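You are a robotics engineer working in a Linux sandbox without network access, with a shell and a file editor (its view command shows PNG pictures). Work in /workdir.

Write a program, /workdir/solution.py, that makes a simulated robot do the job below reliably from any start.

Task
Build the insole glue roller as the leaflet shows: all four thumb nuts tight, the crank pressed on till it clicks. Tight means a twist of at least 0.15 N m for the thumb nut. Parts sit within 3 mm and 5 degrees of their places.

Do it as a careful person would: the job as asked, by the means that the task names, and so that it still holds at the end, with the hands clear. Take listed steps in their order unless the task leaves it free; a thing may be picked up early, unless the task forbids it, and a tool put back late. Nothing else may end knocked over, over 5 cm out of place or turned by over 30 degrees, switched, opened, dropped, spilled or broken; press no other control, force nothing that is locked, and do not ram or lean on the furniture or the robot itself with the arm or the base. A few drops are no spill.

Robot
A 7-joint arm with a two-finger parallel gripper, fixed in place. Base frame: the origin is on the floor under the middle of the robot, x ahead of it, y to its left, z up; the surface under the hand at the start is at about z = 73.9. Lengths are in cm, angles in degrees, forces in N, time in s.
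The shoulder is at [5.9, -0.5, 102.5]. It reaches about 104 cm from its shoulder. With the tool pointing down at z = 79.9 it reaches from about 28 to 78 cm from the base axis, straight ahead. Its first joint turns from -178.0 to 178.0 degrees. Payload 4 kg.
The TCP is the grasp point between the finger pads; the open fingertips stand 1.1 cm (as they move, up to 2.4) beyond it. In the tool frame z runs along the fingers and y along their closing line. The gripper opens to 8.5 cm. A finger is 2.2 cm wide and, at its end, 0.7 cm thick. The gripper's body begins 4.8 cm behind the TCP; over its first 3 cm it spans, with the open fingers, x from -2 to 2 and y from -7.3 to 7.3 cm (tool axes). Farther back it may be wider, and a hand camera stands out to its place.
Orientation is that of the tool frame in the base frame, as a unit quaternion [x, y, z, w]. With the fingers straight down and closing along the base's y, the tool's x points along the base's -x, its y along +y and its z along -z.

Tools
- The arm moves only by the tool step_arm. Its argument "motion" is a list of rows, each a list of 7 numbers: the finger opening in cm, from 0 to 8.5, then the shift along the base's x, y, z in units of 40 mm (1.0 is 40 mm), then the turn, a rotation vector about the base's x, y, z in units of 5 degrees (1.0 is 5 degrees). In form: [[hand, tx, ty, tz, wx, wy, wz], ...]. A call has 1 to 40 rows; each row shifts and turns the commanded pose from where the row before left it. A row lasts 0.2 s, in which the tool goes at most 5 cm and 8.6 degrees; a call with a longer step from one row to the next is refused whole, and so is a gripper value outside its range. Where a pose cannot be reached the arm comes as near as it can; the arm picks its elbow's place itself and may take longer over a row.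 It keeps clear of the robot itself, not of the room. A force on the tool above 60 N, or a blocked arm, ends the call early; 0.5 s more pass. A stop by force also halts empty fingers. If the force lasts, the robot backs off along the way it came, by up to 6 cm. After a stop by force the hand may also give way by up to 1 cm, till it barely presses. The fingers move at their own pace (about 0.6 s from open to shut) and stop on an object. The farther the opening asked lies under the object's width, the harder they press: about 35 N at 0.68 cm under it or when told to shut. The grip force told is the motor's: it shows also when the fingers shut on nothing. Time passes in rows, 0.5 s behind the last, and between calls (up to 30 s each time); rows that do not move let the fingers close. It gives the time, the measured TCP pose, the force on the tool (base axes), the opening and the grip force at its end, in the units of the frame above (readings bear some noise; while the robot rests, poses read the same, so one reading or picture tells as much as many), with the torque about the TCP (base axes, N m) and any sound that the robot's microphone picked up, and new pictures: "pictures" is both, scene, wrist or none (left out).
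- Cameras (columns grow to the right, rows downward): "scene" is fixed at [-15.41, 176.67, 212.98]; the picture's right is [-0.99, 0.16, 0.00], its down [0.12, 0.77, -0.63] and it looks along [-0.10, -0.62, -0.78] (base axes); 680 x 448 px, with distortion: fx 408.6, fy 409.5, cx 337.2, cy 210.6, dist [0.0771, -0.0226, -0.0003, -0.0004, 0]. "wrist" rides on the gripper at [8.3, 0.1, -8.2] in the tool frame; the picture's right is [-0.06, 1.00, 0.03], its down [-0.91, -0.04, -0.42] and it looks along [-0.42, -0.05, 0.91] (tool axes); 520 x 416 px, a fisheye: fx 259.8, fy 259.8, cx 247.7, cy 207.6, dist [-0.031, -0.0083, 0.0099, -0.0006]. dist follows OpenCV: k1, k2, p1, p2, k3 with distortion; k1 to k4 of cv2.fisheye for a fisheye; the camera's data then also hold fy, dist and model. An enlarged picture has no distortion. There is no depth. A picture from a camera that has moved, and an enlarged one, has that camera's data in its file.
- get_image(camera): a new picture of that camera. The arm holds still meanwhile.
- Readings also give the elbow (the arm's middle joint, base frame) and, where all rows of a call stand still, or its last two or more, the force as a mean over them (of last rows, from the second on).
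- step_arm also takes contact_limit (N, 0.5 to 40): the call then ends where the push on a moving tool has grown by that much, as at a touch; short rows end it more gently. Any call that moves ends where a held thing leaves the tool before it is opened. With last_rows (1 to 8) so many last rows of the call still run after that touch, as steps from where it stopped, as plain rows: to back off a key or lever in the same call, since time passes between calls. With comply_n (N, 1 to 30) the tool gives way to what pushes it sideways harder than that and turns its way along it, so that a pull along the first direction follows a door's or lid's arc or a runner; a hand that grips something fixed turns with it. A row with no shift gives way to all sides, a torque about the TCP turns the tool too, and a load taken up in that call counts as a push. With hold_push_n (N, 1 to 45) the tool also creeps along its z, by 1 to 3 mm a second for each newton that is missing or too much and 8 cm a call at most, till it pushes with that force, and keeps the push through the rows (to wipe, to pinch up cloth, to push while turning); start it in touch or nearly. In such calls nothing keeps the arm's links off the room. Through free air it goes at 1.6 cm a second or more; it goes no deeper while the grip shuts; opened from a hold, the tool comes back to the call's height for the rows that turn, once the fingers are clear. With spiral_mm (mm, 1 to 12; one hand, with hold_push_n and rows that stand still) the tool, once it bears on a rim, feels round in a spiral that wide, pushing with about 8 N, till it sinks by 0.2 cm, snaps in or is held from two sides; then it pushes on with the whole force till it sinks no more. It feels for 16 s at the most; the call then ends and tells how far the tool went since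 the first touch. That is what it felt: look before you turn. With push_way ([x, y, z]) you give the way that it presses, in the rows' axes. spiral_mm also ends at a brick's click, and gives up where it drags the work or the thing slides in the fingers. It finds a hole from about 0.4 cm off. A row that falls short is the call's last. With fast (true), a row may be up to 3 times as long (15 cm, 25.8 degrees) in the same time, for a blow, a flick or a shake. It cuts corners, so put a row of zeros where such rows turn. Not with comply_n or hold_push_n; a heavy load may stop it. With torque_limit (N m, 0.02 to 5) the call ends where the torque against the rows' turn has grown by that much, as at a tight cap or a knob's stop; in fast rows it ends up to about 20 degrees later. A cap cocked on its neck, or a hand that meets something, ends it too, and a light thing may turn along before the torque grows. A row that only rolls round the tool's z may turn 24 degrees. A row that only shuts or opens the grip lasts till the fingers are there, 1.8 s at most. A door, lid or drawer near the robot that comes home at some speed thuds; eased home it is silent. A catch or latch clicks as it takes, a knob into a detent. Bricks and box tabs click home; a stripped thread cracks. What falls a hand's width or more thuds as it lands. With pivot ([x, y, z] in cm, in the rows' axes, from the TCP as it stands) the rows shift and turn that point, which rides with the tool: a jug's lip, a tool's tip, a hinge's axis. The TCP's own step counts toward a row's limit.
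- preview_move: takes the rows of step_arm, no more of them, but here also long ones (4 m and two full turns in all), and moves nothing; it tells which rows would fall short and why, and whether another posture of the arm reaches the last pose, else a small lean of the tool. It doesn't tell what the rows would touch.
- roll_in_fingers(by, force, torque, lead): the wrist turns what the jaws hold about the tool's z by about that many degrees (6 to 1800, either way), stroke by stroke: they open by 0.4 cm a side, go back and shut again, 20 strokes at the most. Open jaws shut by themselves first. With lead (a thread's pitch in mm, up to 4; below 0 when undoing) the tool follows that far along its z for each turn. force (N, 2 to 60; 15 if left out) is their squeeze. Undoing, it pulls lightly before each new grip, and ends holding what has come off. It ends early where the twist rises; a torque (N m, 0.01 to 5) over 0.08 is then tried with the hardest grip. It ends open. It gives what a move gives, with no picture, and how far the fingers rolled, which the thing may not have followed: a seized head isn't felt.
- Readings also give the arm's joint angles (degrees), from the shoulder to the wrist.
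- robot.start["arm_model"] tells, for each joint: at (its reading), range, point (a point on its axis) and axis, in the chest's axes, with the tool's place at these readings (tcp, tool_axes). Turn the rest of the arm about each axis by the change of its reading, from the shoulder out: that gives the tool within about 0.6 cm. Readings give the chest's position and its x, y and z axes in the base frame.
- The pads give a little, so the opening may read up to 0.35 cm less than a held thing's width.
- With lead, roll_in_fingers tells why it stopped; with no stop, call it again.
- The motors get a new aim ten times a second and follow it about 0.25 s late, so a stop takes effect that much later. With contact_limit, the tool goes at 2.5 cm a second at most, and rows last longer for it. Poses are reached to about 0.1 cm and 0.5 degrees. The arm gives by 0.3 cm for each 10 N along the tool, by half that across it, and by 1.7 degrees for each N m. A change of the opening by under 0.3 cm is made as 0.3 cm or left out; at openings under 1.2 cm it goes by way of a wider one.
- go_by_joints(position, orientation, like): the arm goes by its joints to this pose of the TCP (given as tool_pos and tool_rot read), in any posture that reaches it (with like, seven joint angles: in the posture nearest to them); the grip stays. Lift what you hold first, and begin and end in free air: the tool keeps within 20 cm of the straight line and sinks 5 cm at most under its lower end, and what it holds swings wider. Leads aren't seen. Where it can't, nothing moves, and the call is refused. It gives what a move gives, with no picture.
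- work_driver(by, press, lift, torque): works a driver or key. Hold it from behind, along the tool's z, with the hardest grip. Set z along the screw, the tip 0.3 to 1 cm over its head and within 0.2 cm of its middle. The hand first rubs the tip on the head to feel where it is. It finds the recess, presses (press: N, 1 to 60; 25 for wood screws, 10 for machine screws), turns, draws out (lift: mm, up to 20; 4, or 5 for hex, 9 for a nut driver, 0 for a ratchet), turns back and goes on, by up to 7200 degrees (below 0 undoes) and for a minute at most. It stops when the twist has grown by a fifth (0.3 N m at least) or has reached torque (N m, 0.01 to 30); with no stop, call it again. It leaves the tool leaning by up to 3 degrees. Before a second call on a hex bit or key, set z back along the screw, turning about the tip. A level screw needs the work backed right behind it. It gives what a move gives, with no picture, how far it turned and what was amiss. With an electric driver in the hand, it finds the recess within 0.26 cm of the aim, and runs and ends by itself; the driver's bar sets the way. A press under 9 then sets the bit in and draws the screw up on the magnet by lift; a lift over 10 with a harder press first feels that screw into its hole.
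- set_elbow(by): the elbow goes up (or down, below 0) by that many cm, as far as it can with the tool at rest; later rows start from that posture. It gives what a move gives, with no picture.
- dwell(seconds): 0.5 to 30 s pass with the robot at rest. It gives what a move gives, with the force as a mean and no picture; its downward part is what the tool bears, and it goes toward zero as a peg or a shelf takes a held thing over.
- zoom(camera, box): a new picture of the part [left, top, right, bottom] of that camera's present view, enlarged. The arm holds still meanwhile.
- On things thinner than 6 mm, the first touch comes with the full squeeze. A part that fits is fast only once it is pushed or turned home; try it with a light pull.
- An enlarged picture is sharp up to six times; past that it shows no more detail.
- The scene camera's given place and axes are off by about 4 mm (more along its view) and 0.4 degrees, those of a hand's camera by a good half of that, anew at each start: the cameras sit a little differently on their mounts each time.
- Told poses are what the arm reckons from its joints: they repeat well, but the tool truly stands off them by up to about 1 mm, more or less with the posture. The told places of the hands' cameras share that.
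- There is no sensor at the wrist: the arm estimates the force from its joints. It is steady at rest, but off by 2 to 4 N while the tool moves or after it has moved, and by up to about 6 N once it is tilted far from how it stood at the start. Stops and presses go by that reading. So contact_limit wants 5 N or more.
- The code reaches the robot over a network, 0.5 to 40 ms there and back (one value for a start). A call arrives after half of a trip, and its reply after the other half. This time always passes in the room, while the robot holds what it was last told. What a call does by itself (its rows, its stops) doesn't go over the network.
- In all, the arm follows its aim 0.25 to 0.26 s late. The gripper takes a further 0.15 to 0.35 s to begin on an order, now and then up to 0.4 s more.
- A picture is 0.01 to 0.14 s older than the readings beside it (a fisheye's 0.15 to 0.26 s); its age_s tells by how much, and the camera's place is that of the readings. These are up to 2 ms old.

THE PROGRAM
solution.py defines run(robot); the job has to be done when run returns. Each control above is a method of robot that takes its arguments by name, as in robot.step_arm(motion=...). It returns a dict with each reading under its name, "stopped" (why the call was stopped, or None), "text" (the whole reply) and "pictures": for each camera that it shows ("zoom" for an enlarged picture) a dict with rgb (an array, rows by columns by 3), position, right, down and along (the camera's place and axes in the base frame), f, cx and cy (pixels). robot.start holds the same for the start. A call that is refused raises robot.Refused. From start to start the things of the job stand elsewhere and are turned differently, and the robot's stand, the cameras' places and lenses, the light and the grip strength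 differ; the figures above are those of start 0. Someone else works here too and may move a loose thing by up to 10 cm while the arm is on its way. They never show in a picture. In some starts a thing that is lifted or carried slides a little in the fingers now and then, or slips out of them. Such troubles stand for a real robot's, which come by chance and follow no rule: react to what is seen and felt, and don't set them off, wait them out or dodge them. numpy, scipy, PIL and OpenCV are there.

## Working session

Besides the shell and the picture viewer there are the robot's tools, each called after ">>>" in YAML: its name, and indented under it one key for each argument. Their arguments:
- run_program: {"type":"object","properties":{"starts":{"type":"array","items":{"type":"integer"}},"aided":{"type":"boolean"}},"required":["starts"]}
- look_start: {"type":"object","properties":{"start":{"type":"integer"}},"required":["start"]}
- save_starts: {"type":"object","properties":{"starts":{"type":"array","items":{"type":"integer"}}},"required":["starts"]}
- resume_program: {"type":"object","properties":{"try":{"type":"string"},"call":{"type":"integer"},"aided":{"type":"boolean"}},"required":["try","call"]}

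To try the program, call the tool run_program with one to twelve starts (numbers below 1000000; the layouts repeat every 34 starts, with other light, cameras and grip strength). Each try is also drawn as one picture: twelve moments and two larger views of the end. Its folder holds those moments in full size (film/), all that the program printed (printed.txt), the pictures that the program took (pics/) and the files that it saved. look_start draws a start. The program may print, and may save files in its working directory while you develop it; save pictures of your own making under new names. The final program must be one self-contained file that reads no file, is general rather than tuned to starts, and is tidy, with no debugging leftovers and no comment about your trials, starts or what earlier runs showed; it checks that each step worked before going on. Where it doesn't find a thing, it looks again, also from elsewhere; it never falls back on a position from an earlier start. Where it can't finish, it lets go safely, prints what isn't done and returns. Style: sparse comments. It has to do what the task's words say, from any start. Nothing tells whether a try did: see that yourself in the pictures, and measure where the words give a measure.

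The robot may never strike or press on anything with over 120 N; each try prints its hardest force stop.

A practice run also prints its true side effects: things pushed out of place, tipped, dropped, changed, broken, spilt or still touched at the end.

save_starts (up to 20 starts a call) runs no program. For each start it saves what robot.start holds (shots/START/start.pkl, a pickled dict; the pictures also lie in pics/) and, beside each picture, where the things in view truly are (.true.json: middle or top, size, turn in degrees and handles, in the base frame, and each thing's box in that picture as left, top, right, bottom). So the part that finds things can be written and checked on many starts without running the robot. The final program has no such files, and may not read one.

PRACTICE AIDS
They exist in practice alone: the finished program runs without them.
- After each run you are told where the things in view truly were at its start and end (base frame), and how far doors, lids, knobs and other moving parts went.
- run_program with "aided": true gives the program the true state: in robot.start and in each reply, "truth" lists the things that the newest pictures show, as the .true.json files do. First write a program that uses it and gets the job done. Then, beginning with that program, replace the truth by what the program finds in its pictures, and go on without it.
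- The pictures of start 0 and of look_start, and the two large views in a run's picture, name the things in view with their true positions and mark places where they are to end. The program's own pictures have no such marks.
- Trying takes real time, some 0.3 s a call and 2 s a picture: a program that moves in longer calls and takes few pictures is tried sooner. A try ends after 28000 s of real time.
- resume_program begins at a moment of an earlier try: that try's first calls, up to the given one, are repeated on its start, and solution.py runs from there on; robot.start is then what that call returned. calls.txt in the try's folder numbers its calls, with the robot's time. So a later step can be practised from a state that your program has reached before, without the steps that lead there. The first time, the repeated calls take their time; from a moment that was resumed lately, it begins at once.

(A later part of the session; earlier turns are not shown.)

View /workdir/tmp/a.png

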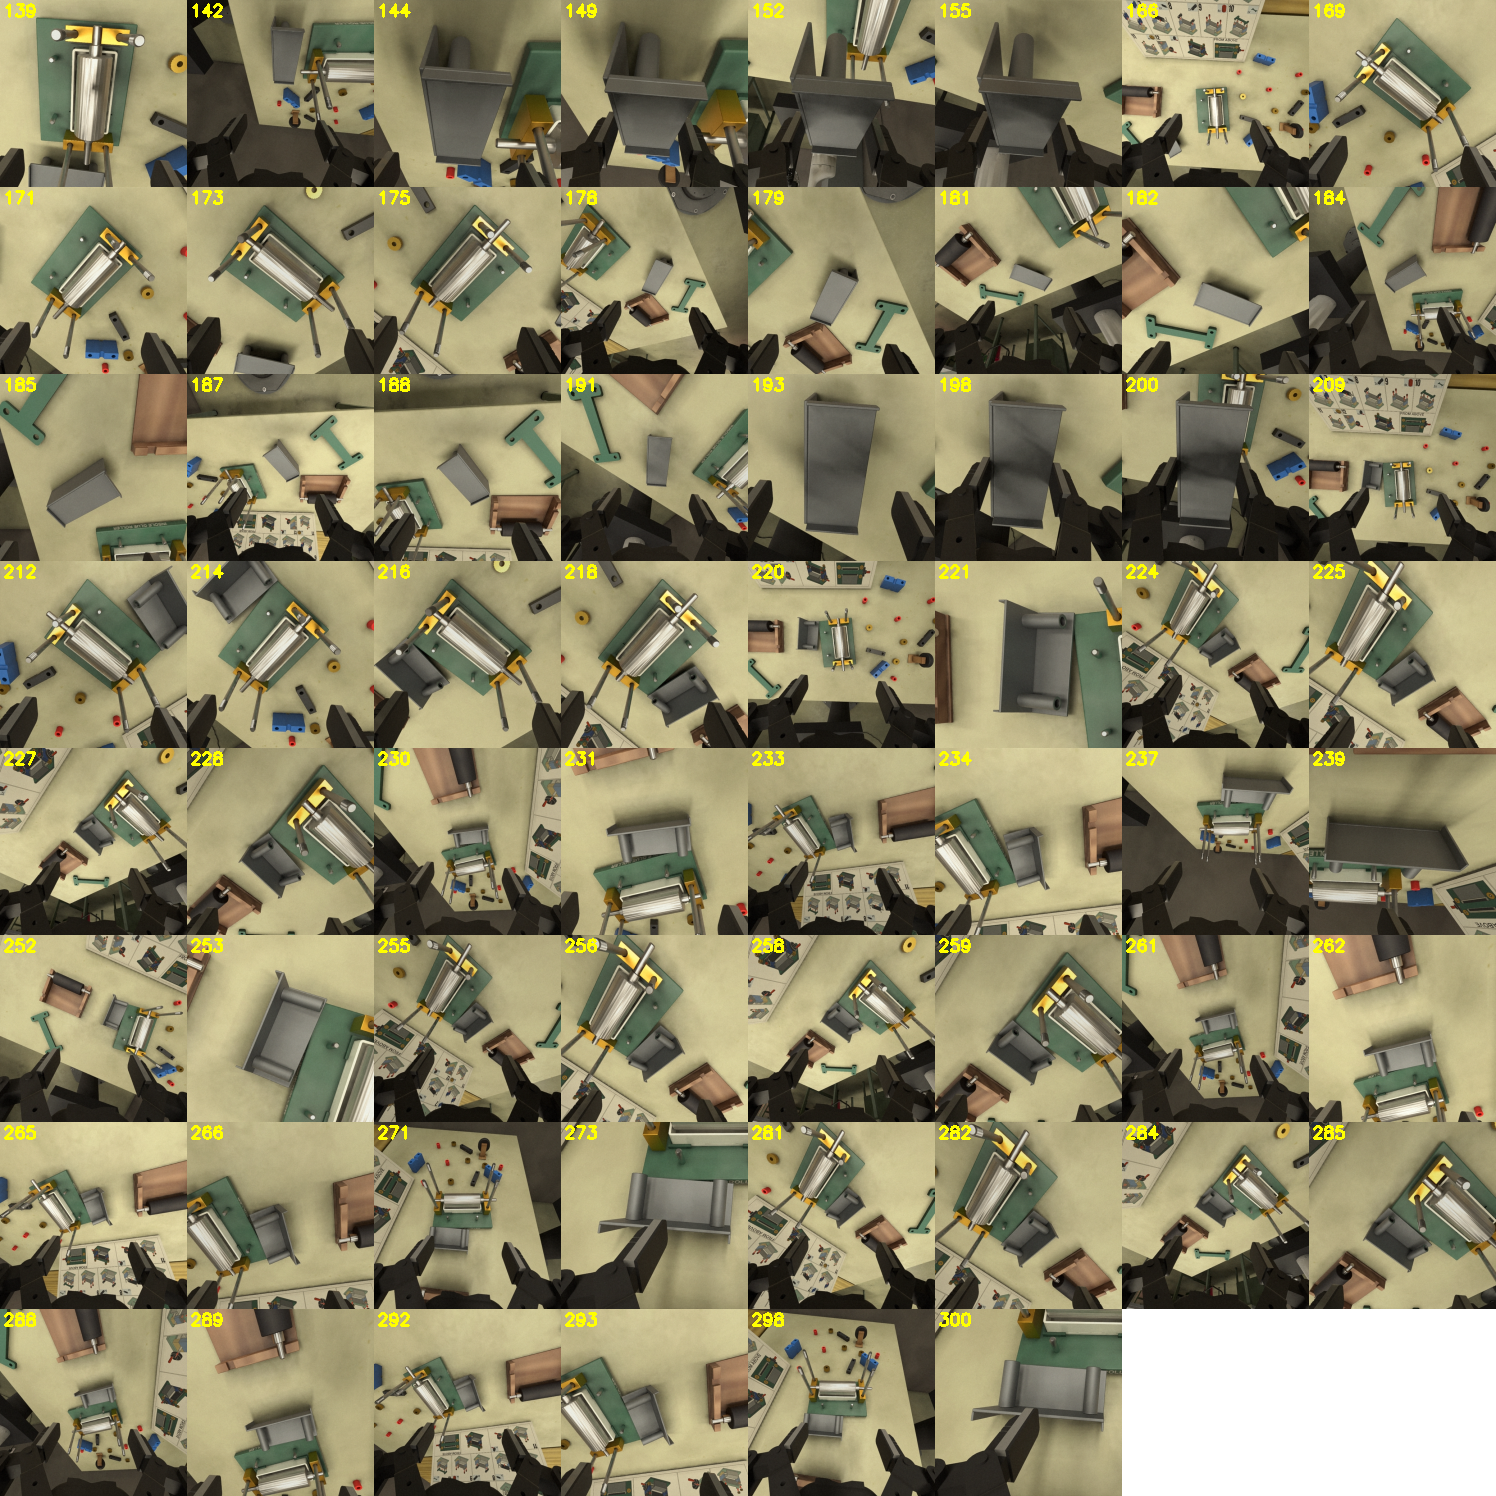

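```bash
cd /workdir; ls; wc -l src/*; ls runs | tail -30
```

```text
pics
runs
shots
solution.py
src
start0
tmp
tools
   243 src/10_geom.py
    77 src/20_parts.py
   161 src/25_kinds.py
   233 src/30_vision.py
   222 src/40_scan.py
   158 src/45_bench.py
   241 src/50_arm.py
   191 src/55_plan.py
   217 src/60_eyes.py
   132 src/70_build.py
   222 src/80_main.py
  2097 total
030_start5014
030_start5015
030_start5016
030_start5017
030_start5018
030_start5019
030_start5020
030_start5021
030_start5022
030_start5023
031_start2343
031_start30
031_start5019
031_start6
032_start30
033_start5019
034_start5019
035_start30
036_start5024
036_start5025
036_start5026
036_start5027
036_start5028
036_start5029
036_start5030
036_start5031
036_start5032
036_start5033
036_start5051
036_start5053
```

```bash
cd /workdir; cat src/25_kinds.py src/70_build.py
```

```text
@lru_cache
def leaflet_shape(width):
    """The leaflet's sheet with the ruled lines between its panels."""
    rows, columns = np.linspace(0.02, 0.645, 4), np.linspace(-0.478, 0.478, 6)
    lines = [((columns[0], z), (columns[-1], z)) for z in rows] + [((0.191, rows[0]), (0.191, rows[1]))]
    lines += [((x, rows[1 if k in (3, 4) else 0]), (x, rows[-1])) for k, x in enumerate(columns)]
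    return Shape([box(width / 2, (0, 0.05), (0, 0.72 * width))],
                 lines=np.insert(width * np.array(lines), 1, 0, axis=2), step=2.0)


Grip = namedtuple("Grip", "cost pose width")


def pinches(centre, yaw, width, depths, cost=0.0, slides=(0, -0.4, 0.4, -0.85, 0.85)):
    """Tool poses on a part with the pads on centre and the fingertips so deep beyond it."""
    tilts = [*range(-180, 180, 15), -8, -4, 4, 8]
    return [Grip(cost + abs(tilt) / 30 + 0.7 * k + 2 * abs(slide),
                 hand_pose(centre, yaw + flip, tilt) @ shift(-slide, 0, depth - fingertip(width)), width)
            for flip in (0, 180) for tilt in tilts for k, depth in enumerate(depths) for slide in slides]


def top_to_bottom(height, slides=(0,), y=0.0):
    """Grips that only serve to fetch a part that lies on its side out of a corner."""
    return [grip._replace(pose=shift(0, y, height / 2) @ turn(90 * X) @ grip.pose)
            for grip in pinches((0, 0, 0), 0, height, (0.55, 0.1), 8, slides)]


def bearing_grips(height, depths):
    return (pinches((0, 0, height - 0.5), 90, 1.78, depths, slides=(0, 0.1))
            + pinches((0, 0, height / 2), 0, 7.58, (0.55, 0.25), cost=1.2) + top_to_bottom(height, (0, -2.2, 2.2)))


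def crank_grips():
    """On the hub the pads stand just before the wheel, so that they push it; the rim is the second choice."""
    grips, rolls, leans = [], [*range(-180, 180, 15), -38, 38], [*range(-60, 91, 10), -3, -6]
    for roll, lean, flip in itertools.product(rolls, leans, (0, 180)):
        cost, hand, back = abs(roll) / 40 + abs(lean) / 60, turn(flip * Z) @ DOWN, max(0, -lean)
        corner = shift(1.5 + 0.058 * back, 0, -0.5 * heading(2 * lean)[0])
        hub = corner @ turn(lean * Y) @ shift(1.1, 0, fingertip(2.2))
        rim = shift(0.9, 0, 0) @ turn(lean * Y) @ shift(0, 0, fingertip(5.5) - 0.6)
        grips += [Grip(cost + back / 2.5, turn(roll * X) @ hub @ hand, 2.2)] * (back < 7)
        grips += [Grip(cost + 3, turn(roll * X) @ rim @ hand, 5.5)]
    return grips


def turns(axis, count):
    return [turn(360 * k / count * axis) for k in range(count)]


@dataclass(eq=False)
class Kind:
    """Seats are poses on the base; entry is the height at which the part begins to engage; draw is how far it
    has to go along its own x to come free."""
    name: str
    shape: Shape
    colour: str
    spins: int = 2
    seats: tuple = ()
    grips: tuple = ()
    entry: float = POST_TOP
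    reversible: bool = False
    rolls: bool = False
    stored_at: float = 0.0
    squeeze: float = 0.7
    draw: float = 0.0

    @cached_property
    def symmetries(self):
        overturns = turns(X, 24) if self.rolls else [np.eye(4)] + [turn(180 * Y, self.shape.centre)] * self.reversible
        return [a @ b for a in turns(Z, self.spins) for b in overturns]

    @property
    def slides(self):
        return self.entry in (POST_TOP, PIN_TOP)

    @property
    def oblong(self):
        return self.spins <= 2 and self.shape is not CRANK

    @property
    def colours(self):
        return [self.colour] + ["red"] * (self.shape is CRANK)

    def resembles(self, other):
        """Whether the other kind shows in this one's colour masks."""
        also = {"grey": ["steel", "black"], "steel": ["grey"], "black": ["steel"], "brass": ["wood"], "red": ["wood"]}
        return any(other.colour in [colour] + also.get(colour, []) for colour in self.colours)

    def way_in(self, seat):
        """How far above its seat the part begins to engage."""
        return self.entry - seat[2, 3] - self.shape.low[2]

    def round_in(self, pose):
        return self.spins > 2 and abs(pose[2, 2]) > 0.9

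    def fits_hand(self, grip):
        return clearance(self.shape.skin, [(hand_shape(grip.width + 0.4), grip.pose)]) > 0.1

    def lying(self, vector):
        """The pose on the table when turned over by vector."""
        pose = turn(vector) @ shift(-self.shape.centre)
        return shift(-apply(pose, self.shape.hull)[:, 2].min() * Z) @ pose

    @cached_property
    def rests(self):
        """The ways in which the part can lie on the table, the right way up first."""
        if self.rolls:
            return [self.lying(0 * Y)]
        if self.shape is CRANK:
            return [self.lying(side * a * X) for a in range(15, 180, 30) for side in SIDES] + [self.lying(-90 * Y)]
        angles = [0, 90] + [180] * (not self.reversible) + [-90] * (self.spins == 1)
        return [self.lying(a * Y) for a in angles] + [self.lying(a * X) for a in (90, -90) if self.spins <= 2]

    @cached_property
    def ups(self):
        """The directions in the part that can point up when it lies on the table."""
        return np.array([(rest @ symmetry)[2, :3] for rest in self.rests for symmetry in self.symmetries])


def at_ends(z):
    return tuple(shift(i * 7.8, 0, z) for i in SIDES)


def on_posts(z):
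    return tuple(shift(*post, z) for post in POSTS)


base = Kind("base", BASE, "green", 1)
cradle = Kind("cradle", CRADLE, "wood")
stand = Kind("crank's stand", STAND, "wood")
trough = Kind("glue trough", TROUGH, "grey", 2, (shift(0, 0, 1.52),),
              pinches((0, 0, 1.4), 0, 5.8, (0.7, 0.3)) + pinches((5.9, 0, 1.6), 90, 0.27, (0.8, 0.3), 4, (0,))
              + top_to_bottom(2.16, y=2.3), 1.75, squeeze=0.55)
bottom_bearing = Kind("bottom bearing", BOTTOM_BEARING, "brass", 2, at_ends(1.52), bearing_grips(3.19, (0.7, 0.4)))
ribbed_roller = Kind("ribbed roller", RIBBED_ROLLER, "steel", 1, (shift(0, 0, 4.68),),
                     pinches((0, 0, 0), 0, 4.38, (0.7,), slides=(0, -3, 3)), 3.0, rolls=True, stored_at=3.0)
feed_plate = Kind("feed plate", FEED_PLATE, "grey", 1, (shift(0, -5.16, 1.52),),
                  pinches((0, 0.01, 5.17), 0, 5.28, (0.65,), slides=(0,))
                  + pinches((5.91, 0, 5.7), 90, 0.18, (0.3, 0.1), 6, (0, -0.85, 0.85))
                  + pinches((0, -2.5, 0.9), 0, 0.26, (0.6,), 6, (0,)), PIN_TOP)
middle_bearing = Kind("middle bearing", MIDDLE_BEARING, "blue", 2, at_ends(4.8), bearing_grips(4.39, (1.0, 0.6)),
                      reversible=True)
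rubber_roller = Kind("rubber roller", RUBBER_ROLLER, "black", 2, (shift(0, 0, 9.18),),
                     pinches((0, 0, 0), 0, 4.38, (1.0, 0.6), slides=(0, -3, 3)), 7.4, rolls=True, stored_at=3.0)
cover = Kind("bearing cover", COVER, "black", 2, at_ends(9.25), bearing_grips(1.57, (0.7, 0.3)))
sleeve = Kind("buffer sleeve", SLEEVE, "red", 24, on_posts(10.85),
              pinches((0, 0, 1.0), 0, 1.8, (0.6, 0.25)) + top_to_bottom(1.93), reversible=True, squeeze=0.3)
bridge = Kind("top bridge", BRIDGE, "green", 2, (shift(0, 0, 12.82),),
              pinches((0, 0, 0.6), 0, 2.4, (0.4, 0.2)) + pinches((7.8, 2.6, 0.6), 90, 2.2, (0.4, 0.2), 5),
              reversible=True)
nut = Kind("thumb nut", NUT, "brass", 24, on_posts(13.8),
           pinches((0, 0, 0.9), 0, 2.4, (0.5, 0.25)) + top_to_bottom(1.48))
crank = Kind("crank", CRANK, "black", 1, (shift(9.3, 0, 4.68),), crank_grips(), 0.0, stored_at=4.46, squeeze=2.0,
             draw=2.3)

ORDER = (trough, bottom_bearing, ribbed_roller, feed_plate, middle_bearing, rubber_roller, cover, sleeve, bridge,
         nut, crank)
KINDS = (base, cradle) + ORDER
STAND_UNDER_CRANK = shift(-1.0, 0, -4.46)


# ---------------------------------------------------------------- handling parts

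class Handler(Scout):
    """Takes parts, carries them and puts them down."""

    def take(self, plan):
        """Returns False where the plan has to be made anew because something has been moved."""
        arm, bench, thing, grip = self.arm, self.bench, plan.pick.target, plan.grip
        kind, hold, back = thing.kind, inv(thing.pose) @ plan.pick.tool, shift(thing.draw)
        arm.grip = OPEN
        self.travel(back @ plan.pick.tool)
        if self.observe():
            return False
        height = OVER_POSTS if bench.on_base(thing.centre) else OVER_PARTS
        arm.move(self.raised(back @ plan.pick.tool, height), 2, rest=2)
        if not self.relocate(thing):
            bench.things.remove(thing)
        tool = thing.pose @ hold
        if thing not in bench.things or norm((tool - plan.pick.tool)[:3] * (4, 4, 4, 1)) > 0.5:
            return False
        thing.checked = False
        arm.grip = min(OPEN, grip.width + 2 * plan.pick.gap)
        above = poised(back @ tool)
        arm.move(self.raised(above, height), rest=2)
        if arm.lower(back @ tool, above) or (thing.hung and arm.feel(line(arm.aim, tool, 0.3))):
            raise Trouble(f"the hand met something on its way to the {kind.name}")
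        arm.grasp(grip.width - kind.squeeze)
        bench.things.remove(thing)
        bench.things += [Thing(stand, pose, bench.table) for _, pose in thing.bodies[1:] if not bench.all(stand)]
        self.load, self.grip, self.origin = kind, grip, tool @ inv(grip.pose)
        self.check_hold()
        self.seen = self.load_seen()
        self.regripping = kind.oblong and self.seen is None and not self.regripping
        if self.regripping:
            self.let_go(plan.pick.gap)
            raise Trouble(f"the {kind.name} is not held where it should be")
        if thing.hung and arm.feel(line(arm.aim, back @ tool, 0.3), 15):
            raise Trouble(f"the {kind.name} does not come off its peg")
        return True

    def holds(self):
        """A soft part hardly shows in the grip force; then the camera tells."""
        if not self.load or not -min(0.35, 0.6 * self.grip.width) < self.arm.opening - self.grip.width < 0.35:
            return False
        return self.arm.reading["gripper_force"] > 2 or self.load_seen(0.7) is not None

    def check_hold(self):
        if not self.holds():
            raise Trouble(f"the {self.load.name} is not in the fingers")

    def load_seen(self, least=0.45):
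        """Where the camera sees the load in the tool's frame, or None."""
        arm, shape = self.arm, self.load.shape
        pose, axes = arm.pose @ inv(self.grip.pose), arm.pose[:3, :3]
        picture = arm.zoom(apply(pose, shape.hull), 25)
        slid = picture.search(shape, pose, lattice(0.12, 1.5 * axes[:, 0], 1.5 * axes[:, 2]),
                              np.outer(np.arange(-30, 31, 3), axes[:, 1]), 0.15)[1]
        slack = (0.5, 0.1, 0.5, 0 if self.load.rolls else 1, 10, 0.3)
        poses = [fit([picture], shape, start, slack, axes) for start in (pose, slid)]
        scores = [picture.support(shape, found) + 0.06 * (found is poses[0]) for found in poses]
        seen = poses[np.argmax(scores)]
        log('  inhand', apply(inv(arm.pose) @ seen, shape.centre) - apply(inv(arm.pose) @ pose, shape.centre), turn_between(pose, seen) @ axes, np.array(scores), arm.opening, arm.reading['gripper_force'])
        return inv(arm.pose) @ seen if max(scores) > least else None

    def look_at_load(self):
        """Corrects the grip by how far the part has slid since it was last seen. Slides go mostly downward,
        and the camera judges depth poorly."""
        self.check_hold()
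        shape, then, now = self.load.shape, self.seen, self.load_seen()
        if then is None or now is None:
            self.seen = then if now is None else now
            return
        centre = apply(then, shape.centre)
        tip = min((turn_between(pose, now)[1] for pose in (then, inv(self.grip.pose))), key=abs)
        tip *= abs(tip) > 1 + 6 / shape.radius
        tipped = turn(tip * Y, (fingertip(self.grip.width) - 0.6) * Z)
        up, ray = self.arm.pose[2, :3], unit(centre - self.arm.mount[:3, 3])
        likely = 0.08 ** 2 * np.diag(X + Z) + 0.5 ** 2 * np.outer(up, up)
        noise = 0.04 ** 2 * np.eye(3) + (0.8 / shape.radius) ** 2 * np.outer(ray, ray)
        slide = likely @ np.linalg.solve(likely + noise, apply(now, shape.centre) - apply(tipped, centre))
        if norm(slide) > 0.1 or tip:
            log('  SLID', slide, tip)
            self.seen = now
            self.grip = self.grip._replace(pose=self.grip.pose @ inv(shift(slide) @ tipped))

    def let_go(self, gap):
        arm = self.arm
        arm.set_grip(max(arm.opening, self.grip.width if self.load else 0) + 2 * gap, 5)
        self.load = None
        arm.move(shift(1.5 * Z) @ arm.aim, 0.6)
        arm.move(self.raised(arm.aim), 2)

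    def set_down(self, stop, sure=True):
        arm, kind = self.arm, self.load
        pose = stop.tool @ inv(self.grip.pose)
        self.travel(shift(3 * Z) @ stop.tool, 3)
        self.look_at_load()
        arm.move(self.raised(shift(2 * Z) @ pose @ self.grip.pose, 2), 1)
        arm.lower(pose @ self.grip.pose, beyond=-stop.drop or 0.3, limit=6)
        self.check_hold()
        self.let_go(stop.gap)
        self.bench.add(Thing(kind, stop.target, self.bench.table, checked=sure and not stop.drop))

    def shove(self, thing):
        arm, stroke = self.arm, self.planner.shove(thing)
        self.bench.things.remove(thing)
        if not stroke:
            raise Stuck(f"the {thing.kind.name} cannot be got at")
        arm.grip = RAKE
        self.travel(stroke[0])
        if not arm.lower(stroke[0]):
            arm.feel(line(arm.aim, stroke[1], 0.4), 10)
        self.let_go(0)

    def resting_places(self, kind):
        """A free spot on the table for each face of the load, and at last the place from which it came."""
        for rest in () if kind.rolls else kind.rests:
            yield self.planner.park(kind, self.grip, self.planner.free_spots(kind, self.arm.aim[:3, 3]), rest)
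        yield Stop(0, self.origin @ self.grip.pose, self.origin, 0.4, 0)

    def free_hand(self):
        """After trouble: puts down what the fingers still hold, or else opens them, and lifts the hand."""
        for stop in self.resting_places(self.load) if self.holds() else ():
            if stop is not NOWHERE:
                with suppress(Trouble):
                    self.set_down(stop, sure=False)
                if not self.holds():
                    break
        with suppress(Trouble):
            self.let_go(0.4)
```

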